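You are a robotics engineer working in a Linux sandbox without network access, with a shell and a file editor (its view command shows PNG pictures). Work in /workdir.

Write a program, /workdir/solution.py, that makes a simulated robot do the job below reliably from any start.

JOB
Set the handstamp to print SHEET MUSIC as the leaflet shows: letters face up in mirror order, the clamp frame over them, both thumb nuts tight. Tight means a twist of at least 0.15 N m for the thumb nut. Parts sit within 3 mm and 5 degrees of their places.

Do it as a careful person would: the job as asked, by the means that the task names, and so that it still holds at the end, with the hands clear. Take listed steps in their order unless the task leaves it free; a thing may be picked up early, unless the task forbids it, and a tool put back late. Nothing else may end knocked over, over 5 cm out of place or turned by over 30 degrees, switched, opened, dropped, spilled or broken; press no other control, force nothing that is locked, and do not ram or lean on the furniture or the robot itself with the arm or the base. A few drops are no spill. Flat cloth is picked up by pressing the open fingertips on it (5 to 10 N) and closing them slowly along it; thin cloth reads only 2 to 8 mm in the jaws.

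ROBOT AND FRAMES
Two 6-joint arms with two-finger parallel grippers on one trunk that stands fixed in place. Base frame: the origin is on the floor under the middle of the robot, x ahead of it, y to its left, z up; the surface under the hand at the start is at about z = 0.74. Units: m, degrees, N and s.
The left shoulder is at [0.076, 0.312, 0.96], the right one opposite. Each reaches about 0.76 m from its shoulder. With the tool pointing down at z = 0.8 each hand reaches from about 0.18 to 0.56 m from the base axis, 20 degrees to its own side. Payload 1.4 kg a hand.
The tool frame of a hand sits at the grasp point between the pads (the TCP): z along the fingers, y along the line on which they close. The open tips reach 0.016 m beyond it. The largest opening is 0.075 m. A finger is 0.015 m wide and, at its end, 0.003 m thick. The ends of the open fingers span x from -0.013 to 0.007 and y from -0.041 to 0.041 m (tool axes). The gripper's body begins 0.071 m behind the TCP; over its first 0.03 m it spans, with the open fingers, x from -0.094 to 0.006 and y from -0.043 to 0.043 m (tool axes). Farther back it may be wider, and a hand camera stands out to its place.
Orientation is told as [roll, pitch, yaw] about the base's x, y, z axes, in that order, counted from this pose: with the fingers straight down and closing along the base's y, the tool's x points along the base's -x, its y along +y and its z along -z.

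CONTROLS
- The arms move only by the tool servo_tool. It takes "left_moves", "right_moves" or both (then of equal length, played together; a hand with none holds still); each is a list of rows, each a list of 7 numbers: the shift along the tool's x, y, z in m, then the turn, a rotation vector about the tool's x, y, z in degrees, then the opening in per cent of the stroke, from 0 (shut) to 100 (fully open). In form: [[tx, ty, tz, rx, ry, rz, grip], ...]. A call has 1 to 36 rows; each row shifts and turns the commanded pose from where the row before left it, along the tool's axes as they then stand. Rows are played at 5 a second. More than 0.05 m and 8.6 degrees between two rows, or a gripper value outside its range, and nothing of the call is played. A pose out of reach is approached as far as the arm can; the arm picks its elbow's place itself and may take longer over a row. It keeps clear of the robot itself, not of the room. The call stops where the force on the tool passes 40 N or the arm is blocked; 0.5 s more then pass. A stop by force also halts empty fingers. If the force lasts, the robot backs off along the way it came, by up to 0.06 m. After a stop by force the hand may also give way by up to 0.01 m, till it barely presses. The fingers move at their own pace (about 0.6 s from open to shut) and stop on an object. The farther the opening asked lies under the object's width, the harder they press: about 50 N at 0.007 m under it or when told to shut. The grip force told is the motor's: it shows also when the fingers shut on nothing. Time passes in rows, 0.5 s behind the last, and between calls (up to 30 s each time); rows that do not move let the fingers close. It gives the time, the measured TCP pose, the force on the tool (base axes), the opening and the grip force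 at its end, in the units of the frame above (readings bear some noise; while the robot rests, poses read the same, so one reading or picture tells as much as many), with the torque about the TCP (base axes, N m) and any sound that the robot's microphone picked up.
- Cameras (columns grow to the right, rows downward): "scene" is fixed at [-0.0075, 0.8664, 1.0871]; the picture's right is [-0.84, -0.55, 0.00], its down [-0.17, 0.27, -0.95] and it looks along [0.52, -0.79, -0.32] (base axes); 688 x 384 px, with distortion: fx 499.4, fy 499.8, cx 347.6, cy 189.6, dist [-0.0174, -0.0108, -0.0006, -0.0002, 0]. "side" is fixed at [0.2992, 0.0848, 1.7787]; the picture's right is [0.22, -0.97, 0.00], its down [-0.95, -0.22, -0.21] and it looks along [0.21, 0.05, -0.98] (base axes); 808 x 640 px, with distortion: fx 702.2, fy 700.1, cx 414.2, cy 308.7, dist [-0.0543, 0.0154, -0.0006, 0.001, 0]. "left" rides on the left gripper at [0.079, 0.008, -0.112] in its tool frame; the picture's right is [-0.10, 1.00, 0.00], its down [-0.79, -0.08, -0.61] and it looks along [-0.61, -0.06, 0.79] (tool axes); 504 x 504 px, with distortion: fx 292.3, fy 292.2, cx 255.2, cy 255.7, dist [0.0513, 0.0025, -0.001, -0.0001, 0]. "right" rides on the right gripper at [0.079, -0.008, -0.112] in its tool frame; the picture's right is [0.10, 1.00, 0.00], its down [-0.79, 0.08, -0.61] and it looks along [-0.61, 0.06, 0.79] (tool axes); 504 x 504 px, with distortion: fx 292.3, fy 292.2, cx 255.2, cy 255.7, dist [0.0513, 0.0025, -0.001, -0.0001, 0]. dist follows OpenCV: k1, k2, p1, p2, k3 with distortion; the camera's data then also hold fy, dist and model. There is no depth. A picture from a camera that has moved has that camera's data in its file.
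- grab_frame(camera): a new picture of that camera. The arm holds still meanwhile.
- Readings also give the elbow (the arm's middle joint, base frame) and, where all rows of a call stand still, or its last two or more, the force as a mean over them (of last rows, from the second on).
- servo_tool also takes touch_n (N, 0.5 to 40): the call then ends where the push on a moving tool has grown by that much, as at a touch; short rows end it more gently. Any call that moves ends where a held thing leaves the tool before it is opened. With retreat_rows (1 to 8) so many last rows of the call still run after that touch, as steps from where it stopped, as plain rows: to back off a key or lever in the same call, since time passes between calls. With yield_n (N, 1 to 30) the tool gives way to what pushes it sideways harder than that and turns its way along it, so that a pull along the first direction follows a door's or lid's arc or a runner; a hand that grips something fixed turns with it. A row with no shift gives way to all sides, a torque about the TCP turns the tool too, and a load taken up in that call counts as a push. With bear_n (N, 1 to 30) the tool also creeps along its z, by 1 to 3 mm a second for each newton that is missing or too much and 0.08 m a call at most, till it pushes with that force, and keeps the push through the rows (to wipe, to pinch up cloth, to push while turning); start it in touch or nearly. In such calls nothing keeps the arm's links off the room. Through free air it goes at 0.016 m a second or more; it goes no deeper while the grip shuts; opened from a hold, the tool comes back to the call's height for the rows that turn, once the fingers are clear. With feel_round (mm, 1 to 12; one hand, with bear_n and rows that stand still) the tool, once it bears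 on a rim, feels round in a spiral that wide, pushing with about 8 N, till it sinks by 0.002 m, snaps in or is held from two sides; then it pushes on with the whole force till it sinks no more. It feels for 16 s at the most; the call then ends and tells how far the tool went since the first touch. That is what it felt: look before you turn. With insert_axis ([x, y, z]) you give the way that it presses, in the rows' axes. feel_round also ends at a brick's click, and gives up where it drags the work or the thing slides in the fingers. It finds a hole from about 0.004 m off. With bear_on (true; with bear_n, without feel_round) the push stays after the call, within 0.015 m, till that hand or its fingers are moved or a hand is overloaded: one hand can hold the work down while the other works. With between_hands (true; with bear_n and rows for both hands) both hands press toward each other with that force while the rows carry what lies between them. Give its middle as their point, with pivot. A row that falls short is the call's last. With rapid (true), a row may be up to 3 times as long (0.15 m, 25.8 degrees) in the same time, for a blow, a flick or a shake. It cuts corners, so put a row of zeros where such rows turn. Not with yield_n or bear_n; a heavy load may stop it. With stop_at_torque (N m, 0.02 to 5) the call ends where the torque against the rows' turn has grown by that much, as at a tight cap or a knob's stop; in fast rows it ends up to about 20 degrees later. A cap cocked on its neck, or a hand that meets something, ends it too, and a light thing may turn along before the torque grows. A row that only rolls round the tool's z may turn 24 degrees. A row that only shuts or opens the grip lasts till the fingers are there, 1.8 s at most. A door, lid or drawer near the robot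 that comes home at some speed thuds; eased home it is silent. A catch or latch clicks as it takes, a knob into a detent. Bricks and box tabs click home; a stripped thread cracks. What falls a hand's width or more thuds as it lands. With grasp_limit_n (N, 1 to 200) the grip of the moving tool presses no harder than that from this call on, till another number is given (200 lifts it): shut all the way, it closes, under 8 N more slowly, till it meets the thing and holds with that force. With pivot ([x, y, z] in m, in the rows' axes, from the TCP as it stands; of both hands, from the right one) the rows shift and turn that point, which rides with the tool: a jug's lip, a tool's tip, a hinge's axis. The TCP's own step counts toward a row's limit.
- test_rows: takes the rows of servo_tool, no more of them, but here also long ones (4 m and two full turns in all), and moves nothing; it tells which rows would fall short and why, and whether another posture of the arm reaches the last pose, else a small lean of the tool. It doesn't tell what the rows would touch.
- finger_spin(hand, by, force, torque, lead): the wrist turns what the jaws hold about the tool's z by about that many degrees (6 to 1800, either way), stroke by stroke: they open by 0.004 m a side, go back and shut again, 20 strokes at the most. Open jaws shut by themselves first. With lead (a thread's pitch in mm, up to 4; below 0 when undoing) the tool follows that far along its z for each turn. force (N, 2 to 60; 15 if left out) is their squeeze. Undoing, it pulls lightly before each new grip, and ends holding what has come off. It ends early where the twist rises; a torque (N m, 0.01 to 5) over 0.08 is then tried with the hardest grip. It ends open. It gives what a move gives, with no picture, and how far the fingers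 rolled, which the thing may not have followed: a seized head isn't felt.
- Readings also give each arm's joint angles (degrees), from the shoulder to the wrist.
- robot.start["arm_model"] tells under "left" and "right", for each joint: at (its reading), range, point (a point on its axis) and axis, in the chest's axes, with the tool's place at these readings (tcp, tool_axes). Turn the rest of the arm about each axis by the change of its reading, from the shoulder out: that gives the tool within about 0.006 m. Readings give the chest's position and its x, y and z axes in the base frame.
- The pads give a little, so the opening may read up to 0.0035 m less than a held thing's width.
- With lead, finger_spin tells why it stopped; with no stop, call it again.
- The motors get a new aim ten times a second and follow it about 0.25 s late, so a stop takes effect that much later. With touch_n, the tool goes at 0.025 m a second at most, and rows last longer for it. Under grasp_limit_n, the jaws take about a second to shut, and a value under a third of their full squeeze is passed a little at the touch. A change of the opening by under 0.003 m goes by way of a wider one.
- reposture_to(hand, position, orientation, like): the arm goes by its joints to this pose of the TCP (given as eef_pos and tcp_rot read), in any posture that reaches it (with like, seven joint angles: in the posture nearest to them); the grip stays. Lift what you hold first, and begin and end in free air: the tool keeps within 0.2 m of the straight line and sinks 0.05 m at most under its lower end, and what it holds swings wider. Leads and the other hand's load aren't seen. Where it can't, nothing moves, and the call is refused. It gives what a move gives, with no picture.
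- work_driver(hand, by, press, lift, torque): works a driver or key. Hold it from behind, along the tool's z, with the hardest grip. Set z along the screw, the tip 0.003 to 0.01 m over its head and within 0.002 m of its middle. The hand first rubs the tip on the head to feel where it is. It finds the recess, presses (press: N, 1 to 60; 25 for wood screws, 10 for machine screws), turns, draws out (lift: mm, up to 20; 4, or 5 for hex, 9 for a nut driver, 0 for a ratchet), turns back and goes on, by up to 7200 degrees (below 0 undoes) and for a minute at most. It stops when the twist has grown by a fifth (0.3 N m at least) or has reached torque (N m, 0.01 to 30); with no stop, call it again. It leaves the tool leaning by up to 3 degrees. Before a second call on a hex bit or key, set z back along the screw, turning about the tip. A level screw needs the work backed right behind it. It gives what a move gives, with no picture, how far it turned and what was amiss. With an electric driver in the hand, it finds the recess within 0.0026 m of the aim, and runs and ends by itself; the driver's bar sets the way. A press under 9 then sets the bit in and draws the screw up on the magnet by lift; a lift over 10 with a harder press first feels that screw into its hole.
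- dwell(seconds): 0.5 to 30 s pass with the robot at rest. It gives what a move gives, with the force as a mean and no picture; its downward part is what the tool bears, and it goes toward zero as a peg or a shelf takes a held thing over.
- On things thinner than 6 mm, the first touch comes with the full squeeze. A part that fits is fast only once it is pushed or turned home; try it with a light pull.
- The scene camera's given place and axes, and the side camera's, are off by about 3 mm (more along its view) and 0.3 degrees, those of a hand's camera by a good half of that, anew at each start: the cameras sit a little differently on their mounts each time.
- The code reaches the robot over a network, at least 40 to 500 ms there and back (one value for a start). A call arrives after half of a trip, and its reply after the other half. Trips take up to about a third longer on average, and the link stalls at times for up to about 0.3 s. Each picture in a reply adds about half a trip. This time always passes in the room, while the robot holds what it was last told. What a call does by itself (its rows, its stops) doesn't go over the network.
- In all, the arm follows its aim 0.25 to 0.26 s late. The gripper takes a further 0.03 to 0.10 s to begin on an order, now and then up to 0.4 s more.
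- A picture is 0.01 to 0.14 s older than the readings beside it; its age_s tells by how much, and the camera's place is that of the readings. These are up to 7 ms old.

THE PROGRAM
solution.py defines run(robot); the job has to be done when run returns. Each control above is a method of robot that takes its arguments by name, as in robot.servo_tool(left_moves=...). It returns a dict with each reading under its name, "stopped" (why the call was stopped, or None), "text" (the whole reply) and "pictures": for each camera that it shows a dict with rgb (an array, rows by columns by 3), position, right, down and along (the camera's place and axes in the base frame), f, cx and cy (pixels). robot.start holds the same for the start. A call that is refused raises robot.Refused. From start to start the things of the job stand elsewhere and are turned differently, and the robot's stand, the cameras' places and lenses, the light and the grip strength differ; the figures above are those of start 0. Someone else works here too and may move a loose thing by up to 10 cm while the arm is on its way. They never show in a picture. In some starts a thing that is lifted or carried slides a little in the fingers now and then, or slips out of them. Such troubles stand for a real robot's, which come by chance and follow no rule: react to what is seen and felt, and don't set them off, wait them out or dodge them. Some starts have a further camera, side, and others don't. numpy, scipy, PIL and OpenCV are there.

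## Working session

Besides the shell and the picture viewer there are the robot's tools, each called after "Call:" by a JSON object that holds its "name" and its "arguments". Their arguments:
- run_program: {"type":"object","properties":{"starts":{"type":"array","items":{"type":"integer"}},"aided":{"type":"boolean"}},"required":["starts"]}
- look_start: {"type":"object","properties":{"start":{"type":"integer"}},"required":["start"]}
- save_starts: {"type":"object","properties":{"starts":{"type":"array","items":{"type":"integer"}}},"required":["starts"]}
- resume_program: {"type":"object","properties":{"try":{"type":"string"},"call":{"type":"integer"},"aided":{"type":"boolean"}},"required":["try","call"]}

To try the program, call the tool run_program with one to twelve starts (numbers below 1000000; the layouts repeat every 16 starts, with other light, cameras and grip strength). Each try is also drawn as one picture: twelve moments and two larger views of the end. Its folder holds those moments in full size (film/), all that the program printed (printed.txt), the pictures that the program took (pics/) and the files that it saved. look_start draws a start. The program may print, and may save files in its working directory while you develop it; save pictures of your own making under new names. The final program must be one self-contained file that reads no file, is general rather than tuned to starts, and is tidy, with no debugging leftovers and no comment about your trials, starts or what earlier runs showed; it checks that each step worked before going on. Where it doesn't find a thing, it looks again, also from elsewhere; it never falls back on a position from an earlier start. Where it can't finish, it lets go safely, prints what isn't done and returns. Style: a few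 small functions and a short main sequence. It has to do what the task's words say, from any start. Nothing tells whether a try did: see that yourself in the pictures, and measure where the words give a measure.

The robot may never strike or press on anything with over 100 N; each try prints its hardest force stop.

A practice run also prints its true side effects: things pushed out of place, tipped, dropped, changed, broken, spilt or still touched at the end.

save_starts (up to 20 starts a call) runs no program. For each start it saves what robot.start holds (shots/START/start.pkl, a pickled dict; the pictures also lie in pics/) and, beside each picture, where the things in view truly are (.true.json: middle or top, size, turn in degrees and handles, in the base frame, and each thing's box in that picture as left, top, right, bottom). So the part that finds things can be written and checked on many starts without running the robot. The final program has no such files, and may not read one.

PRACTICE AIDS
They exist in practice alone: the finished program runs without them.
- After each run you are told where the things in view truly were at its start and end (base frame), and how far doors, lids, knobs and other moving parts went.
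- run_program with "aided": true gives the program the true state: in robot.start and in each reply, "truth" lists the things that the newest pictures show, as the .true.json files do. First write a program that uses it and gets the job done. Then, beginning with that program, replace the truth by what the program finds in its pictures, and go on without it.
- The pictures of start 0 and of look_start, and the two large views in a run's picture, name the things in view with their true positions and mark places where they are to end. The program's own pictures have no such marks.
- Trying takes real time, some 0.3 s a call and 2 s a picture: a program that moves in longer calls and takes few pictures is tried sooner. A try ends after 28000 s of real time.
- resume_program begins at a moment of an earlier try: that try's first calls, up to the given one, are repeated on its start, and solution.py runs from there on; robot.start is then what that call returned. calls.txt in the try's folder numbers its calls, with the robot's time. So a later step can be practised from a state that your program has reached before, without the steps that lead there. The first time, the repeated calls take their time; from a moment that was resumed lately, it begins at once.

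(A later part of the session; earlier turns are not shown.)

Call:
{"name": "resume_program", "arguments": {"try": "040_start14", "call": 585}}

```text
start 14: the program ran to its end; ended at 1479 s after 165 calls; force stops 0; side effects: none; picture: runs/046_start14/film.png
truly, at the start (base frame, m): letter s block middle [0.396, -0.066, 0.758], turned 177.0 degrees; letter h block middle [0.486, 0.477, 0.749], turned -160.0 degrees; letter e block middle [0.522, -0.122, 0.765], turned -126.0 degrees; letter e block middle [0.417, -0.016, 0.758], turned -42.0 degrees; letter t block middle [0.721, 0.216, 0.758], turned 146.0 degrees; letter m block middle [0.45, 0.325, 0.765], turned 69.0 degrees; letter u block middle [0.608, -0.057, 0.765], turned 154.0 degrees; letter s block middle [0.629, -0.241, 0.765], turned -108.0 degrees; letter i block middle [0.416, 0.104, 0.758], turned 156.0 degrees; letter c block middle [0.469, -0.222, 0.765], turned -62.0 degrees; clamp frame middle [0.637, 0.1, 0.764], turned -90.0 degrees; thumb nut middle [0.695, 0.379, 0.75], turned -14.0 degrees; thumb nut middle [0.325, -0.055, 0.747], turned -173.0 degrees; stamp mount middle [0.535, 0.1, 0.768], turned -90.0 degrees
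truly, at the end (base frame, m): letter s block middle [0.514, 0.099, 0.779], turned -90.0 degrees; letter h block middle [0.554, 0.077, 0.779], turned 90.0 degrees; letter e block middle [0.554, 0.099, 0.779], turned -90.0 degrees; letter e block middle [0.554, 0.12, 0.779], turned -90.0 degrees; letter t block middle [0.554, 0.142, 0.779], turned -90.0 degrees; letter m block middle [0.515, 0.055, 0.779], turned -90.0 degrees; letter u block middle [0.514, 0.077, 0.779], turned -90.0 degrees; letter s block middle [0.554, 0.055, 0.779], turned -90.0 degrees; letter i block middle [0.514, 0.12, 0.779], turned -90.0 degrees; letter c block middle [0.514, 0.142, 0.779], turned -90.0 degrees; clamp frame middle [0.534, 0.099, 0.774], turned -90.0 degrees; thumb nut middle [0.734, 0.381, 0.75], turned 38.0 degrees; thumb nut middle [0.534, 0.19, 0.79], turned -172.0 degrees; closet door middle [0.277, -0.716, 1.056], slid to 0.88 (shut 0.0, open 0.88); pink t-shirt middle [0.589, -0.475, 0.775], its own corners (two of the hem, then the upper outer ends) [[0.508, -0.471, 0.742], [0.584, -0.452, 0.741], [0.605, -0.574, 0.741], [0.528, -0.402, 0.743]], the middle of its top edge [0.68, -0.528, 0.742], 17% lying open
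truly, parts that move: closet door slides from 0 (shut) to 880 (open) mm: 880 at the start, 880 to 880 on the way, 880 at the end
2 -0.5 -2.6  1.2] R op 24.7
== step13 call 626 t 1241.5 cpu 7
fastening the right nut | 
c626 v5 72s search [154. 282.   0.] 
c629 v6 76s take left NUT None [198. 284.   3.] up1.00 sl50c sk-0 
c635 v8 87s fastening the right nut: it does not lie where it did
c635 v8 87s search [198. 284.   0.] 
c638 v9 91s take left NUT None [199. 283.   3.] up1.00 sl50c sk-0 
c644 v11 102s fastening the right nut: it does not lie where it did
c644 v11 102s search [199. 283.   0.] 
c647 v12 106s take left NUT None [199. 283.   3.] up1.00 sl50c sk-0 
c653 v14 118s fastening the right nut: it does not lie where it did
c653 v14 118s search [199. 283.   0.] 
c656 v15 122s take left NUT None [199. 284.   3.] up1.00 sl50c sk-0 
c662 v17 136s fastening the right nut: it does not lie where it did
c662 v17 136s search [199. 284.   0.] 
c665 v18 141s take left NUT None [198. 283.   3.] up1.00 sl50c sk-0 
c673 v20 156s fastening the right nut: it does not lie where it did
c673 v20 156s search [198. 283.   0.] 
c676 v21 162s take left NUT None [198. 283.   3.] up1.00 sl50c sk-0 
c683 v23 177s fastening the right nut: it does not lie where it did
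c683 v23 177s search [198. 283.   0.] 
c687 v24 185s take left NUT None [199. 283.   3.] up1.00 sl50c sk-0 
c693 v26 202s fastening the right nut: it does not lie where it did
c693 v26 202s search [199. 283.   0.] 
c696 v27 207s take left NUT None [198. 283.   3.] up1.00 sl50c sk-0 
c703 v29 221s fastening the right nut: it does not lie where it did
c703 v29 221s search [198. 283.   0.] 
c706 v30 226s take left NUT None [199. 284.   3.] up1.00 sl50c sk-0 
c712 v32 238s fastening the right nut: it does not lie where it did
c712 v32 238s search [199. 284.   0.] 
c715 v33 243s take left NUT None [199. 283.   3.] up1.00 sl50c sk-0 
c721 v35 258s fastening the right nut: it does not lie where it did
c721 v35 258s search [199. 283.   0.] 
c724 v36 262s take left NUT None [198. 283.   3.] up1.00 sl50c sk-0 
c730 v38 275s fastening the right nut: it does not lie where it did
c730 v38 275s search [198. 283.   0.] 
c733 v39 278s take left NUT None [198. 284.   3.] up1.00 sl50c sk-0 
c739 v41 291s fastening the right nut: it does not lie where it did
c739 v41 291s search [198. 284.   0.] 
c742 v42 294s take left NUT None [199. 283.   3.] up1.00 sl50c sk-0 
c748 v44 306s fastening the right nut: it does not lie where it did
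c748 v44 306s Stopped: fastening the right nut does not succeed. Not done: fastening the right nut.
== end call 750 t 1478.7 cpu 22
```

```bash
cd /workdir; ls; wc -l w/src/*
```

```text
pics
runs
shots
solution.py
start0
stub.py
w
   23 w/src/00_head.py
   66 w/src/10_geometry.py
  107 w/src/20_shapes.py
  191 w/src/30_arm.py
  217 w/src/40_vision.py
  440 w/src/50_bench.py
  223 w/src/60_plan.py
  315 w/src/70_handling.py
  125 w/src/80_job.py
 1707 total
```

```bash
cd /workdir; ls runs | tail -30; ls runs/046*; head -c 6000 runs/046_start14/log.txt
```

```text
033_start4
033_start5
033_start6
033_start7
033_start8
033_start9
034_start10
035_start7
036_start7
037_start3
038_start3
039_start3
040_start13
040_start14
040_start15
040_start16
040_start17
040_start18
040_start19
040_start20
040_start21
040_start22
040_start23
040_start24
041_start13
042_start14
043_start17
044_start17
045_start14
046_start14
calls.pkl
calls.txt
end.pkl
film
film.png
log.txt
pics
printed.txt
solution.py
step12.pkl
step13.pkl
views
== step12 call 585 t 1169.8 cpu 1
fastening the left nut | n[161 281] n[-211 -156]
c585 v0 1s fetch NUT None [161. 281.   3.] up0.84 
c585 v0 2s take left NUT None [161. 281.   3.] up0.84 sl39c sk-0 
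c591 v1 13s   short [-0.1  0.4 -0.1] [-2.  -0.4 -5.5] dq [-0.   0.2  0.7 -0.5 -0.1 -0. ] F [-4.4 -1.4  1. ]
c597 v1 18s   short [ 0.  -0.5  0.2] [2.  0.4 4.7] dq [-0.  -0.2 -0.4  0.1  0.1  0.2] F [-3.9 -0.9  0.2]
c600 v1 22s   short [0.1 0.3 0.1] [ 0.4  0.5 -5.3] dq [-0.   1.2 -1.3  0.4  0.1 -0. ] F [ 2.5  0.6 -0.1]
c601 v1 23s fastening the left nut: the fingers did not get hold of it
c602 v1 24s take left NUT None [-211. -156.    2.] up1.00 sl0c sk0 
c612 v3 40s   held [   1.7    1.    -0.1 -211.5 -152.1   70.5] mount [-0.1  0.3 -1.8 -0.1] - op 24.7
c612 v3 40s start_nut sl2c sk2 
c617 v4 50s   held [-0.1  0.3 -0.2 -1.  92.9 69.3] mount [ 0.1  0.3 -1.1 -0. ] R op 24.7
c619 v4 55s   sink [0 0 6] [-1.  -0.5  4.9]
c620 v4 58s   sink [0 0 4] [-1.9 -1.1  1.9]
c621 v4 61s   sink [0 0 2] [-2.2 -1.3 -0.9]
c623 v5 66s   held [ 1.8 -0.3  0.  -1.2 91.1 45. ] mount [ 0.2 -0.5 -2.6  1.2] R op 24.7
== step13 call 626 t 1241.5 cpu 7
fastening the right nut | 
c626 v5 72s search [154. 282.   0.] 
c629 v6 76s take left NUT None [198. 284.   3.] up1.00 sl50c sk-0 
c635 v8 87s fastening the right nut: it does not lie where it did
c635 v8 87s search [198. 284.   0.] 
c638 v9 91s take left NUT None [199. 283.   3.] up1.00 sl50c sk-0 
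c644 v11 102s fastening the right nut: it does not lie where it did
c644 v11 102s search [199. 283.   0.] 
c647 v12 106s take left NUT None [199. 283.   3.] up1.00 sl50c sk-0 
c653 v14 118s fastening the right nut: it does not lie where it did
c653 v14 118s search [199. 283.   0.] 
c656 v15 122s take left NUT None [199. 284.   3.] up1.00 sl50c sk-0 
c662 v17 136s fastening the right nut: it does not lie where it did
c662 v17 136s search [199. 284.   0.] 
c665 v18 141s take left NUT None [198. 283.   3.] up1.00 sl50c sk-0 
c673 v20 156s fastening the right nut: it does not lie where it did
c673 v20 156s search [198. 283.   0.] 
c676 v21 162s take left NUT None [198. 283.   3.] up1.00 sl50c sk-0 
c683 v23 177s fastening the right nut: it does not lie where it did
c683 v23 177s search [198. 283.   0.] 
c687 v24 185s take left NUT None [199. 283.   3.] up1.00 sl50c sk-0 
c693 v26 202s fastening the right nut: it does not lie where it did
c693 v26 202s search [199. 283.   0.] 
c696 v27 207s take left NUT None [198. 283.   3.] up1.00 sl50c sk-0 
c703 v29 221s fastening the right nut: it does not lie where it did
c703 v29 221s search [198. 283.   0.] 
c706 v30 226s take left NUT None [199. 284.   3.] up1.00 sl50c sk-0 
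c712 v32 238s fastening the right nut: it does not lie where it did
c712 v32 238s search [199. 284.   0.] 
c715 v33 243s take left NUT None [199. 283.   3.] up1.00 sl50c sk-0 
c721 v35 258s fastening the right nut: it does not lie where it did
c721 v35 258s search [199. 283.   0.] 
c724 v36 262s take left NUT None [198. 283.   3.] up1.00 sl50c sk-0 
c730 v38 275s fastening the right nut: it does not lie where it did
c730 v38 275s search [198. 283.   0.] 
c733 v39 278s take left NUT None [198. 284.   3.] up1.00 sl50c sk-0 
c739 v41 291s fastening the right nut: it does not lie where it did
c739 v41 291s search [198. 284.   0.] 
c742 v42 294s take left NUT None [199. 283.   3.] up1.00 sl50c sk-0 
c748 v44 306s fastening the right nut: it does not lie where it did
c748 v44 306s Stopped: fastening the right nut does not succeed. Not done: fastening the right nut.
== end call 750 t 1478.7 cpu 22
```

```bash
cd /workdir/w; cat src/00_head.py src/10_geometry.py src/20_shapes.py src/30_arm.py
```

```text
"""Sets the handstamp: letter blocks into the mount, the clamp frame over them, the thumb nuts tight.

Lengths are in mm and angles in degrees; poses are 4 x 4 matrices. Unless said otherwise they are
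told in the bench frame: its origin lies on the board under the middle of the mount as that is first
seen, x runs across the rows and away from the robot, y along the rows to the left and z up.
"""
from dataclasses import dataclass

import cv2
import numpy as np
from scipy.optimize import least_squares
from scipy.spatial.transform import Rotation

ROWS = {20: "SHEET", -20: "MUSIC"}      # x of a row of pockets: its word, which runs to the left
X, Y, Z = np.eye(3)
SAME = np.eye(4)
RANDOM = np.random.default_rng(0)


class Trouble(Exception):
    """A step that did not work."""


# ---------------------------------------------------------------------------------------- geometry

def pose(turn=(0, 0, 0), shift=(0, 0, 0)):
    """Poses from rotation vectors and shifts."""
    turn, shift = np.broadcast_arrays(np.asarray(turn, float), np.asarray(shift, float))
    result = np.zeros(turn.shape[:-1] + (4, 4))
    matrices = Rotation.from_rotvec(np.radians(turn.reshape(-1, 3))).as_matrix()
    result[..., :3, :3] = matrices.reshape(turn.shape + (3,))
    result[..., :3, 3] = shift
    result[..., 3, 3] = 1
    return result


def turned(axis, angles):
    return pose(np.multiply.outer(angles, axis))


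def shifted(shift):
    return pose(shift=shift)


def twist(poses):
    """Rotation vectors and shifts of poses, six numbers each."""
    turn = Rotation.from_matrix(poses[..., :3, :3].reshape(-1, 3, 3)).as_rotvec(degrees=True)
    return np.concatenate([turn.reshape(poses.shape[:-2] + (3,)), poses[..., :3, 3]], -1)


def nudged(start, change):
    """A pose turned about its own origin and shifted, both along the outer axes."""
    result = pose(change[..., :3]) @ start
    result[..., :3, 3] = start[..., :3, 3] + change[..., 3:]
    return result


def carry(poses, points):
    """Points, given in the frame of each pose, in the outer frame."""
    return points @ np.swapaxes(poses[..., :3, :3], -1, -2) + poses[..., None, :3, 3]


def combos(*pose_lists):
    """All products of one pose from each list."""
    result = np.eye(4)[None]
    for poses in pose_lists:
        result = (result[:, None] @ np.reshape(poses, (1, -1, 4, 4))).reshape(-1, 4, 4)
    return result


def length(vectors):
    return np.linalg.norm(vectors, axis=-1)


def unit(vectors):
    return vectors / (length(vectors)[..., None] + 1e-9)


def angle_between(a, b):
    return np.degrees(np.arccos(np.clip((unit(a) * unit(b)).sum(-1), -1, 1)))


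def grid(*axes):
    return np.stack(np.meshgrid(*axes, indexing="ij"), -1).reshape(-1, len(axes))


inv = np.linalg.inv


# ------------------------------------------------------------------------------------------ shapes

WOOD, TYPE, BRASS, BROWN, GREEN, METAL = range(6)


class Box:
    """An upright box: its colour, its size in x and y, its bottom and top, and its middle."""

    def __init__(self, colour, size, bottom, top, at=(0, 0)):
        self.colour = colour
        self.middle = np.array([*at, (bottom + top) / 2])
        self.half = np.array([*size, top - bottom]) / 2

    def excess(self, points):
        return np.abs(points - self.middle) - self.half

    def distance(self, points):
        excess = self.excess(points)
        return length(np.maximum(excess, 0)) + np.minimum(excess.max(-1), 0)

    def ticks(self, axis, step):
        count = int(np.ceil(2 * self.half[axis] / step))
        return (np.arange(count) + 0.5) * 2 / count - 1

    def edges(self, step):
        """Rows of a point on an edge and the normals of the two faces that meet there."""
        axes = np.eye(3)
        return [(self.middle + self.half * (t * axes[k] + a + b), a, b)
                for k in range(3) for t in self.ticks(k, step)
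                for a in (axes[k - 1], -axes[k - 1]) for b in (axes[k - 2], -axes[k - 2])]

    def patches(self, step):
        """Rows of a point on a face and the normal there, as long as the patch is large."""
        rows, axes = [], np.eye(3)
        for k in range(3):
            spots = grid(self.ticks(k - 1, step), self.ticks(k - 2, step))
            area = 4 * self.half[k - 1] * self.half[k - 2] / len(spots)
            rows += [(self.middle + self.half * (n + u * axes[k - 1] + v * axes[k - 2]), n * area)
                     for u, v in spots for n in (axes[k], -axes[k])]
        return rows


class Rod(Box):
    """An upright cylinder."""

    def __init__(self, colour, diameter, bottom, top, at=(0, 0)):
        super().__init__(colour, (diameter, diameter), bottom, top, at)

    def excess(self, points):
        offset = points - self.middle
        return np.stack([length(offset[..., :2]), np.abs(offset[..., 2])], -1) - self.half[1:]

    def spokes(self, step):
        count = max(10, int(2 * np.pi * self.half[0] / step))
        return turned(Z, np.arange(count) * 360 / count)[:, :3, 0]

    def edges(self, step):
        return [(self.middle + self.half * (a + b), a, b) for a in self.spokes(step) for b in (Z, -Z)]

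    def patches(self, step):
        spokes, heights, rings = self.spokes(step), self.ticks(2, step), (self.ticks(0, 2 * step) + 1) / 2
        arc = 2 * np.pi * self.half[0] / len(spokes)
        side = [(self.middle + self.half * (a + t * Z), a * arc * 2 * self.half[2] / len(heights))
                for a in spokes for t in heights]
        return side + [(self.middle + self.half * (r * a + b), b * arc * r * self.half[0] / len(rings))
                       for a in spokes for r in rings for b in (Z, -Z)]


class Shape:
    """Solids less holes, with points along the edges and coloured patches on the surface."""

    def __init__(self, solids, holes=(), step=3):
        self.solids, self.holes = solids, holes
        points, a, b = np.moveaxis([row for s in (*solids, *holes) for row in s.edges(step / 2)], 1, 0)
        filled = sum(self.distance(points + 0.1 * (i * a + j * b)) < 0 for i in (1, -1) for j in (1, -1))
        self.edge, self.along = points[filled == 1], np.cross(a, b)[filled == 1]
        rows = [(*row, np.full(3, s.colour)) for s in solids for row in s.patches(step)]
        points, normals, colours = np.moveaxis(rows, 1, 0)
        outer = (self.distance(points + 0.1 * unit(normals)) > 0) & (self.distance(points - 0.1 * unit(normals)) < 0)
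        self.patch, self.normal, self.colour = points[outer], normals[outer], colours[outer, 0].astype(int)
        self.radius = length(self.edge).max()

    def distance(self, points):
        distance = np.min([s.distance(points) for s in self.solids], 0)
        return np.max([distance] + [-h.distance(points) for h in self.holes], 0)

    def hides(self, points, eye):
        """Whether the shape stands between each point and the eye."""
        steps = np.array([0.6, 1.5, 3, 5, 8, 12, 17, 23, 30, 38, 48])[:, None, None]
        return (self.distance(points + steps * unit(eye - points)) < -0.02).any(0)


TABLE_Z, POCKET_Z, MOUNT_Z, FRAME_Z, NUT_Z, STUD_Z = -7, 14, 24, 27, 40, 42
PITCH, STUDS = 21.5, ((0, 92), (0, -92))
POCKETS = [(letter, (x, (k - 2) * PITCH)) for x, word in ROWS.items() for k, letter in enumerate(word)]

BOARD = Shape([Box(GREEN, (240, 720), TABLE_Z, 0, (30, 0))], step=24)
STUD = Shape([Rod(BRASS, 6, MOUNT_Z, STUD_Z)])
SLAB = Shape([Box(BROWN, (84, 220), 0, MOUNT_Z)] + [Rod(BRASS, 6, MOUNT_Z, STUD_Z, at) for at in STUDS], step=7)
MOUNT = Shape(SLAB.solids, [Box(BROWN, (24.8, 18.8), POCKET_Z, MOUNT_Z, at) for _, at in POCKETS], step=6)
REST = Shape([Box(WOOD, (72, 100), 0, 14, (102, 0))], step=8)
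FRAME = Shape([Box(METAL, size, -3, 3) for size in ((76, 124), (28, 212))],
              [Box(METAL, (19.3, 106), -3, 3, (x, 0)) for x in ROWS] + [Rod(METAL, 7.5, -3, 3, at) for at in STUDS], step=5)
BLOCK = Shape([Box(WOOD, (24, 18), -18, -8), Box(WOOD, (18, 18), -8, 15), Box(TYPE, (16.4, 16.4), 15, 16.7)])
NUT = Shape([Rod(BRASS, 25.5, -4, 4), Rod(BRASS, 23.5, -5, 5), Rod(BRASS, 13.5, -10, -5)], [Rod(BRASS, 6, -10, 5)])


# --------------------------------------------------------------------------------------------- arm

UPPER_ARM, FOREARM, WRIST_LINK, SHOULDER_AHEAD, ELBOW_BEND = 264, 252, 73.9, 20.2, 13.77
WRIST_TO_TCP = np.array([44, 0, 166.35])
JOINT_RANGE = np.array([(-120, 120), (-88, 118), (ELBOW_BEND + 7, 175), (-88, 88), (2, 178), (-118, 118)])
STIFFNESS = np.radians([80, 80, 80, 10, 10, 10]) * 1000     # of the joints, in N mm a degree
DEAD_BAND = np.array([0.16, 0.35, 0.25, 0.22, 0.18, 0.17])  # how far friction keeps each joint behind its aim
CAMERA_PLACE = {"left": pose((-28.45, -31.36, 91.76), (78.9, 7.9, -111.9)),
                "right": pose((-30.57, -27.72, 81.08), (79.0, -7.7, -111.6))}
# How far the truth may lie from the readings: joint zeros, the camera's mount, the shoulder's place.
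FAULT_SIZE = np.array([0.1, 1, 1, 3, 3, 3] + [0.15] * 3 + [0.3] * 3 + [0.7, 0.7, 3, 25, 25, 10])
BASE_PLATE = Box(METAL, (400, 2000), -167, -103, (-100, 0))     # the robot's own, in a shoulder's frame
# Outline of a finger in the tool frame: x, z, and the finger's thickness there.
FINGER = np.array([(7, -50, 25), (7, -13, 7), (7, 16, 2.5), (-6, 16, 2.5), (-30, -10, 6),
                   (-50, -28, 8), (-75, -43, 8), (-97, -50, 25)])


def hand_points(opening, step=4):
    """Points along the hand's edges, in the tool frame."""
    outline = np.vstack([np.linspace(a, b, int(length(a - b) / step / (1 if max(a[1], b[1]) > 0 else 2.2)) + 2)[:-1]
                         for a, b in zip(FINGER, np.roll(FINGER, -1, 0))])
    fingers = [(x, side * (opening / 2 + k * thick), z) for x, z, thick in outline for side in (1, -1) for k in (0, 1)]
    return np.vstack([fingers, grid(np.linspace(-95, 6, 6 if step < 9 else 2), np.linspace(-43, 43, 5), (-66,)),
                      grid((-95, 6), (-50, 50), (-100,)), grid((-80, -8), (-35, 35), (-130, -160, -190)),
                      [(x, y, z) for x, z in ((70, -118), (88, -104), (103, -119)) for y in (-22, 0, 22)]])


HULL = hand_points(50, 99)


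class Arm:
    """One arm: its kinematics, its faults as learnt from sightings of the mount, and its moves."""

    def __init__(self, robot, name):
        self.robot, self.name, self.side = robot, name, 1 if name == "left" else -1
        self.shoulder = shifted(1000 * np.array(robot.start["chest position"]) + (60, 300 * self.side, 0))
        self.stand = self.shoulder.copy()
        self.faults, self.sightings, self.camera_shifts = np.zeros(18), [], []
        self.reading, self.grip, self.load, self.in_hand = robot.start, 75, None, None
        self.told, self.mishaps, self.still = self.joints, [], False
        self.aim = None         # while it pushes on something: the joint angles that it strives for

    def forward(self, joints):
        """Tool poses in the shoulder's frame."""
        swing, lift, elbow, pitch, side, roll = np.moveaxis(joints, -1, 0)
        return (turned(Z, -self.side * swing) @ shifted(SHOULDER_AHEAD * X)
                @ turned(Y, lift) @ shifted(UPPER_ARM * Z)
                @ turned(Y, elbow - ELBOW_BEND) @ shifted(FOREARM * Z)
                @ turned(Y, pitch + ELBOW_BEND) @ shifted(WRIST_LINK * Z)
                @ turned(X, self.side * (90 - side)) @ turned(Z, -self.side * roll) @ shifted(WRIST_TO_TCP))

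    def inverse(self, tools):
        """Joint angles for tool poses in the shoulder's frame, and the reach left over."""
        x, y, z = np.moveaxis(tools[..., :3, 3] - tools[..., :3, :3] @ WRIST_TO_TCP, -1, 0)
        swing = np.arctan2(y, x)
        ahead = np.cos(swing)[..., None] * tools[..., 0, :3] + np.sin(swing)[..., None] * tools[..., 1, :3]
        aside = np.cos(swing)[..., None] * tools[..., 1, :3] - np.sin(swing)[..., None] * tools[..., 0, :3]
        slope = np.arctan2(ahead[..., 2], tools[..., 2, 2]) % (2 * np.pi)
        out = np.hypot(x, y) - SHOULDER_AHEAD - WRIST_LINK * np.sin(slope)
        up = z - WRIST_LINK * np.cos(slope)
        span = np.hypot(out, up)
        bend = np.arccos(np.clip((span ** 2 - UPPER_ARM ** 2 - FOREARM ** 2) / (2 * UPPER_ARM * FOREARM), -1, 1))
        lift = np.arctan2(out, up) - np.arctan2(FOREARM * np.sin(bend), UPPER_ARM + FOREARM * np.cos(bend))
        joints = np.stack([-self.side * swing, lift, bend, slope - lift - bend,
                           self.side * np.arcsin(np.clip(aside[..., 2], -1, 1)),
                           -self.side * np.arctan2(aside[..., 0], aside[..., 1])], -1)
        return np.degrees(joints) + (0, 0, ELBOW_BEND, -ELBOW_BEND, 90, 0), UPPER_ARM + FOREARM - span

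    def read(self, key):
        return np.array(self.reading[f"{self.name}_{key}"])

    @property
    def joints(self):
        tool = shifted(1000 * self.read("eef_pos"))
        tool[:3, :3] = Rotation.from_euler("xyz", self.read("tcp_rot"), degrees=True).as_matrix() * (-1, 1, -1)
        return self.inverse(inv(self.shoulder) @ tool)[0]

    @property
    def opening(self):
        return 1000 * float(self.read("opening"))

    @property
    def tool(self):
        return self.tool_at(self.joints)

    def tool_at(self, joints, faults=None):
        faults = self.faults if faults is None else faults
        return nudged(self.stand, faults[12:]) @ self.forward(joints + faults[:6])

    def camera(self, faults=None):
        """The camera's pose in the tool frame."""
        measured = np.median(self.camera_shifts or [np.zeros(6)], 0) + (self.faults if faults is None else faults)[6:12]
        return CAMERA_PLACE[self.name] @ pose(measured[:3], measured[3:])

    def solve(self, tools):
        """Joint readings that truly bring the tool to these poses, and the room, in about mm, that is left there."""
        tools = inv(nudged(self.stand, self.faults[12:])) @ tools
        joints, spare = self.inverse(tools)
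        joints = joints - self.faults[:6]
        to_ends = np.minimum(joints - JOINT_RANGE[:, 0], JOINT_RANGE[:, 1] - joints).min(-1)
        room = np.array(np.minimum(3 * to_ends, 2 * spare))
        near = (room > 0) & (np.minimum(tools[..., 0, 3], carry(tools, [-WRIST_TO_TCP])[..., 0, 0]) < 270)
        gap = BASE_PLATE.distance(carry(self.forward(joints[near]), HULL)).min(-1)
        room[near] = np.minimum(room[near], 2 * (gap - 12))
        return joints, room

    def learn(self, joints, bench_in_camera, information):
        """Adds a sighting of the bench and fits the faults to all sightings."""
        play = np.diag([0.1, 0.1, 0.1, 0.7, 0.7, 0.7]) ** 2
        weight = np.linalg.cholesky(inv(inv(information + 1e-6 * np.eye(6)) + play)).T
        self.sightings.append((joints, bench_in_camera, weight))
        joints, benches, weights = map(np.array, zip(*self.sightings))

        def misfit(faults):
            errors = twist(self.tool_at(joints, faults) @ self.camera(faults) @ benches)
            errors = (weights @ errors[..., None])[..., 0]
            softened = errors / (1 + (length(errors)[:, None] / 6) ** 2) ** 0.25
            return np.concatenate([softened.ravel(), faults / FAULT_SIZE])

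        self.faults = least_squares(misfit, self.faults, x_scale=FAULT_SIZE, max_nfev=12).x

    def play(self, rows, **options):
        """Plays rows of (turn, shift) with the present grip; tells why they were stopped, if so."""
        rows = [[*map(float, row[3:] / 1000), *map(float, row[:3]), float(self.grip) / 0.75] for row in rows]
        for first in range(0, len(rows), 36):
            try:
                self.reading = self.robot.servo_tool(**{f"{self.name}_moves": rows[first:first + 36]}, **options)
            except self.robot.Refused as refusal:
                raise Trouble(f"a move was refused ({refusal})") from refusal
            self.still = False
            if self.reading["stopped"]:
                return self.reading["stopped"]
        return None

    def follow(self, waypoints, pace=35, **options):
        """Goes through joint readings, straight in the joints' space, by pace mm a row at most."""
        last = self.joints if self.aim is None else self.aim
        lag = np.clip(self.told - last, -DEAD_BAND, DEAD_BAND)
        path = [last + lag]
        for goal in np.clip(waypoints, *JOINT_RANGE.T):
            lag, last = np.clip(lag + 3 * (goal - last), -DEAD_BAND, DEAD_BAND), goal
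            fine = self.forward(np.linspace(path[-1], goal + lag, 12))
            step = twist(inv(fine[:-1]) @ fine[1:])
            count = 11 * max(length(step[:, :3]).max() / 7.5, length(step[:, 3:]).max() / pace)
            path += list(np.linspace(path[-1], goal + lag, int(count) + 2)[1:])
        path[-1:] = path[-2] + np.outer((0.6, 0.9, 1, 1), path[-1] - path[-2])      # ease to a stop
        tools, self.told, self.aim = self.forward(np.array(path)), path[-1], None
        return self.play(twist(inv(tools[:-1]) @ tools[1:]), **options)

    def push(self, stages, point, pace=5, **options):
        """Goes through stages of (tool pose, force), bending the soft joints so that a point pushes with that force."""
        aims = []
        for tool, force in stages:
            joints = self.solve(tool)[0]
            levers = (carry(self.tool_at(joints + 0.01 * np.eye(6)), [point]) - carry(self.tool_at(joints), [point]))[:, 0]
            aims.append(joints + np.degrees(levers / 0.01) @ force / STIFFNESS)
        stopped = self.follow(aims, pace, **options)
        self.aim = None if stopped else aims[-1]
        return stopped

    def move(self, goal, pace=20, **options):
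        """Moves the tool straight to a pose."""
        start = self.tool
        change = np.concatenate([twist(goal @ inv(start))[:3], goal[:3, 3] - start[:3, 3]])
        shares = np.linspace(0, 1, int(length(change) / pace) + 2)[1:, None]
        stopped = self.follow(self.solve(nudged(start, shares * change))[0], 45, **options)
        if self.short_of(goal) > 3:
            self.rest()
        return stopped

    def short_of(self, goal):
        return length(twist(inv(goal) @ self.tool))

    def settle(self, goal, within):
        """Makes good what the tool has fallen short of a goal, if that is much."""
        for _ in range(3):
            if self.short_of(goal) > within:
                self.move(goal)

    def rest(self):
        """Waits until the arm has stopped swaying."""
        for _ in range(6):
            if not self.still:
                before, self.reading = self.tool, self.robot.dwell(seconds=0.5)
                self.still = self.short_of(before) < 0.6

    def open_to(self, width, **options):
        self.grip = float(np.clip(width, 0, 75))
        self.play(np.zeros((1, 6)), **options)
```

```bash
cd /workdir/w; cat src/40_vision.py
```

```text
# ------------------------------------------------------------------------------------------ vision

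# For each colour, the range of its hue (0 red, 90 yellow) and of its saturation.
TINTS = np.array([(52, 70, 0.2, 0.8), (-18, 25, 0.16, 9), (65, 100, 0.5, 9), (20, 58, 0.07, 9),
                  (140, 195, 0.09, 0.4), (-999, 999, -9, 0.13)], np.float32)


class View:
    """A picture from a hand's camera, with the camera's pose and a map for each colour."""

    def __init__(self, arm, picture):
        self.arm, self.joints, self.lens = arm, arm.joints, {k: picture[k] for k in ("f", "fy", "cx", "cy", "dist")}
        self.pose = arm.tool @ arm.camera()
        rgb = picture["rgb"].astype(np.float32)
        grey = rgb[390:470, 170:340].mean((0, 1))           # the gripper's body
        self.rgb = cv2.GaussianBlur(rgb * grey[1] / grey, (0, 0), 0.6)
        red, blue = (np.log((self.rgb[..., k] + 2) / (self.rgb[..., 1] + 2)) for k in (0, 2))
        hue, saturation = (np.degrees(np.arctan2(-blue, red)) + 90) % 360 - 90, np.hypot(red, blue)
        self.colours = np.clip([np.minimum(np.minimum(hue - a, b - hue) / 4, np.minimum(saturation - c, d - saturation) / 0.05)
                                for a, b, c, d in TINTS], -1, 1)
        self.colours[TYPE] = np.maximum(self.colours[TYPE], np.minimum(self.colours[METAL], 0.1))
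        self.clear = self.beside_hand(arm)
        self.colours *= self.clear

    def beside_hand(self, arm):
        mask = np.ones(self.rgb.shape[:2], np.uint8)
        mask[338:] = 0
        for side in (1, -1):
            for piece in (FINGER[1:5], FINGER[[0, 1, 4, 5, 6, 7]]):
                points = [(x, side * (arm.opening / 2 + k * thick), z) for x, z, thick in piece for k in (0, 1)]
                pixels = self.pixels(carry(inv(arm.camera()), np.array(points)))
                cv2.fillConvexPoly(mask, cv2.convexHull(pixels.round().astype(np.int32)), 0)
        return cv2.erode(mask, np.ones((5, 5)), borderValue=0)

    def pixels(self, points):
        """Where points, given in the camera's frame, show."""
        flat = np.clip(points[..., :2] / np.maximum(points[..., 2:], 1), -2, 2)
        square = (flat ** 2).sum(-1, keepdims=True)
        k1, k2, p1, p2, _ = self.lens["dist"]
        bent = flat * (1 + square * (k1 + square * k2) + 2 * flat @ [[p2], [p1]]) + square * (p2, p1)
        return bent * (self.lens["f"], self.lens["fy"]) + (self.lens["cx"], self.lens["cy"])

    def project(self, points, place=SAME):
        return self.pixels(carry(inv(self.pose) @ place, points))

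    def point_at(self, pixel, height):
        """The point at this height that shows at a pixel."""
        matrix = np.array([[self.lens["f"], 0, self.lens["cx"]], [0, self.lens["fy"], self.lens["cy"]], Z])
        flat = cv2.undistortPoints(np.array([[pixel]], float), matrix, np.array(self.lens["dist"]))[0, 0]
        ray = self.pose[:3, :3] @ (*flat, 1)
        return self.pose[:3, 3] + ray * (height - self.pose[2, 3]) / min(ray[2], -0.05)

    def sees(self, pixels):
        index = np.clip(pixels.round().astype(int), 0, len(self.clear) - 1)
        return self.clear[index[..., 1], index[..., 0]] > 0

    def shows(self, points, around):
        """Whether points are in the picture and hidden neither by the hand nor by any (shape, pose)."""
        shown = self.sees(self.project(points))
        for shape, place in around:
            local, eye = carry(inv(place), points), (inv(place) @ self.pose)[:3, 3]
            near = shown & (length(local) < shape.radius + 50)
            shown[near] = ~shape.hides(local[near], eye)
        return shown

    def outline(self, shape, place, margin=0):
        """The mask of a shape, widened by a margin in mm."""
        mask = np.zeros_like(self.clear)
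        corners = grid((-1, 1), (-1, 1), (-1, 1))
        for solid in shape.solids:
            rim = np.array([row[0] for row in solid.edges(9)]) if isinstance(solid, Rod) else solid.middle + solid.half * corners
            points = carry(inv(self.pose) @ place, rim + margin * np.sign(rim - solid.middle))
            cv2.fillConvexPoly(mask, cv2.convexHull(self.pixels(points).round().astype(np.int32)), 1)
        return mask > 0

    def match(self, shape, places, colours):
        """For each pose, the area in pixels that shows the shape's colours, less the area that does not."""
        in_camera = inv(self.pose) @ places
        points = carry(in_camera, shape.patch)
        facing = -(shape.normal @ np.swapaxes(in_camera[..., :3, :3], -1, -2) * points).sum(-1)
        index = np.clip(self.pixels(points).round().astype(int), 0, len(self.clear) - 1)
        areas = np.maximum(facing, 0) / np.maximum(points[..., 2], 30) ** 3
        return (areas * colours[shape.colour, index[..., 1], index[..., 0]]).sum(-1) * self.lens["f"] ** 2

    def find_edges(self, pixels, normals, reach):
        """The way along each normal to the nearest clear edge, and that edge's strength from 0 to 1."""
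        steps = np.arange(-reach - 1, reach + 1.01, 0.5)
        profile = 0
        for aside in (-1, 0, 1):
            at = pixels[:, None] + steps[:, None] * normals[:, None] + aside * normals[:, None, ::-1] * (1, -1)
            profile = profile + cv2.remap(self.rgb, at.astype(np.float32), None, cv2.INTER_LINEAR) / 3
        slope = length(profile[:, 2:] - profile[:, :-2])
        before, peak, after = slope[:, :-2], slope[:, 1:-1], slope[:, 2:]
        merit = ((peak >= before) & (peak > after)) * np.minimum(peak, 25) * np.exp(-(steps[2:-2] / reach) ** 2)
        best = np.arange(len(pixels)), merit.argmax(1)
        between = (before - after)[best] / np.minimum((before - 2 * peak + after)[best], -1e-6) / 4
        return steps[2:-2][best[1]] + np.clip(between, -0.5, 0.5), np.clip((peak[best] - 3) / 10, 0, 1) * (merit[best] > 0)


@dataclass
class Fit:
    pose: np.ndarray
    change: np.ndarray      # from the starting pose, in units of the spread
    support: float          # share of the edges that were found
    information: np.ndarray


def seek(view, shape, start, spread, colours=None, rounds=7):
    """The change of a pose, within about the spread (a 6 x 6 matrix), that fits the colours best."""
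    colours = view.colours if colours is None else colours
    mean, scatter = np.zeros(6), np.eye(6)
    for _ in range(rounds):
        tries = np.vstack([mean, RANDOM.multivariate_normal(mean, scatter, 120)])
        scores = view.match(shape, nudged(start, tries @ spread.T), colours)
        order = np.argsort(0.003 * abs(scores.max()) * (tries ** 2).sum(1) - scores)
        mean, scatter = tries[order[:15]].mean(0), 0.8 * np.cov(tries[order[:15]].T) + 0.2 * scatter
    return mean, scores[0]


def fit_edges(view, edge, along, start, spread, change, reaches):
    """Draws points on edges to the edges in the picture, seeking less far each time."""
    place = nudged(start, spread @ change)
    for reach in reaches:
        pixels = view.project(edge, place)
        normals = unit(view.project(edge + 0.1 * along, place) - pixels)[:, ::-1] * (1, -1)
        offsets, strength = view.find_edges(pixels, normals, reach)
        slopes = ((view.project(edge, nudged(place, 0.01 * np.eye(6))) - pixels) * normals).sum(-1).T / 0.01
        step = np.zeros(6)
        for _ in range(5):
            errors = offsets - slopes @ spread @ step
            weights = strength / (1 + (4 * errors / reach) ** 2)
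            information = slopes.T * weights @ slopes
            step = np.linalg.solve(spread.T @ information @ spread + np.eye(6),
                                   spread.T @ slopes.T @ (weights * offsets) - change)
        change = change + step
        place = nudged(start, spread @ change)
    return Fit(place, change, np.mean(strength * np.exp(-(errors / 0.7) ** 2)), information)


def refine(view, pieces, start, spread, change=np.zeros(6), around=(), reaches=(4, 3, 2, 1.5)):
    """Fits the visible edges of pieces that move as one. They, and what may hide them, are lists of (shape, pose)."""
    edge = np.vstack([carry(at, shape.edge) for shape, at in pieces])
    along = np.vstack([shape.along @ at[:3, :3].T for shape, at in pieces])
    place = nudged(start, spread @ change)
    shown = view.shows(carry(place, edge), [(shape, place @ at) for shape, at in pieces] + list(around))
    if shown.sum() < 12:
        return Fit(place, change, 0, np.zeros((6, 6)))
    return fit_edges(view, edge[shown], along[shown], start, spread, change, reaches)


def find_fingertips(view):
    """Where the camera sits on the hand, as a change of its drawn place; from the open fingers' outline."""
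    corners = np.array([(7, 51.9, -30), (7, 44.5, -12.4), (7, 39.7, 14.5), (6.3, 37.3, 14.5), (-5.4, 37.5, 16), (-30, 38.5, -10)])
    pieces = [(a + (b - a) * t, unit(b - a)) for a, b, count in zip(corners, corners[1:], (10, 14, 3, 5, 14))
              for t in np.arange(1, count + 1) / (count + 1)]
    edge, along = np.moveaxis(np.vstack([pieces, np.multiply(pieces, (1, -1, 1))]), 1, 0)
    drawn = CAMERA_PLACE[view.arm.name]
    fit = fit_edges(view, edge, along, view.pose @ inv(drawn), spread_of([0.4] * 3 + [5] * 3), np.zeros(6), (10, 8, 5, 3, 2, 1.5))
    return twist(inv(drawn) @ inv(fit.pose) @ view.pose)


def arc(middle, radii, start, end):
    angles = np.radians(np.linspace(start, end, 12))
    return list(np.add(middle, np.stack([np.cos(angles), np.sin(angles)], 1) * radii))


# The strokes of the mirrored letters on a block's top, whose x runs to the letter's head.
GLYPHS = {"T": [[(6, -4.5), (6, 4.5)], [(6, 0), (-5.5, 0)]],
          "I": [[(6, -2), (6, 2)], [(6, 0), (-6, 0)], [(-6, -2), (-6, 2)]],
          "H": [[(5.7, 4.5), (-5.7, 4.5)], [(5.7, -4.5), (-5.7, -4.5)], [(0, 4.5), (0, -4.5)]],
          "E": [[(6, 4), (6, -4.2), (-6, -4.2), (-6, 4)], [(0, -4.2), (0, 2.2)]],
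          "M": [[(-5.7, 5), (5.7, 5), (-1.5, 0), (5.7, -5), (-5.7, -5)]],
          "U": [[(5.5, 4.5)] + arc((-1.5, 0), (4.5, 4.5), 90, 270) + [(5.5, -4.5)]],
          "C": [arc((0, 0), (6, 5.2), 140, 400)],
          "S": [arc((3, 0), (3, 4.3), 60, -170) + arc((-3, 0), (3, 4.3), 10, 240)]}
SYMMETRIC = "HIS"


def redness(rgb):
    return np.clip((rgb[..., 0] - 1.5 * rgb[..., 1] + 0.5 * rgb[..., 2]) / (rgb[..., 0] + 20), 0, 0.4)


def read_letter(view, place):
    """The letter on a block, the block's pose turned to the letter's head, and how sure the reading is."""
    ticks = np.arange(-40, 41) / 4
    rgb = cv2.remap(view.rgb, view.project(grid(ticks, ticks, (18,)), place).reshape(81, 81, 2).astype(np.float32),
                    None, cv2.INTER_LINEAR)
    red, scores = redness(rgb), []
    for letter, strokes in GLYPHS.items():
        glyph = np.zeros((65, 65), np.uint8)
        cv2.polylines(glyph, [np.round(np.fliplr(s) * 4 + 32).astype(np.int32) for s in strokes], False, 255, 8)
        glyph = cv2.GaussianBlur(glyph.astype(np.float32), (0, 0), 2)
        scores += [(cv2.matchTemplate(red, np.rot90(glyph, k).copy(), cv2.TM_CCOEFF_NORMED).max(), letter, 90 * k)
                   for k in range(2 if letter in SYMMETRIC else 4)]
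    (best, letter, turn), (second, _, _) = sorted(scores, reverse=True)[:2]
    return letter, place @ turned(Z, turn), min(best - 0.6, 2 * (best - second))


def find_type(view, mount, around):
    """The mount's pose that lays the strokes of the set letters on the red in the picture."""
    points = np.array([(*point + at, POCKET_Z + 36) for letter, at in POCKETS for stroke in GLYPHS[letter]
                       for a, b in zip(stroke, stroke[1:]) for point in np.linspace(a, b, int(length(np.subtract(a, b))) + 1)])
    points, ticks = carry(mount, points), np.arange(-24, 25) / 4
    points = points[view.shows(points, around)]
    if len(points) < 40:
        return mount
    shifts = grid(ticks, ticks, (0,))
    red = cv2.GaussianBlur(redness(view.rgb), (0, 0), 1.2)
    scores = cv2.remap(red, view.project(points + shifts[:, None]).astype(np.float32), None, cv2.INTER_LINEAR).mean(1)
    return shifted(shifts[scores.argmax()]) @ mount


def spread_of(sizes, axes=np.eye(3)):
    """How far a pose may be off: three turns and three shifts along the given axes."""
    return np.kron(np.eye(2), axes) * sizes
```

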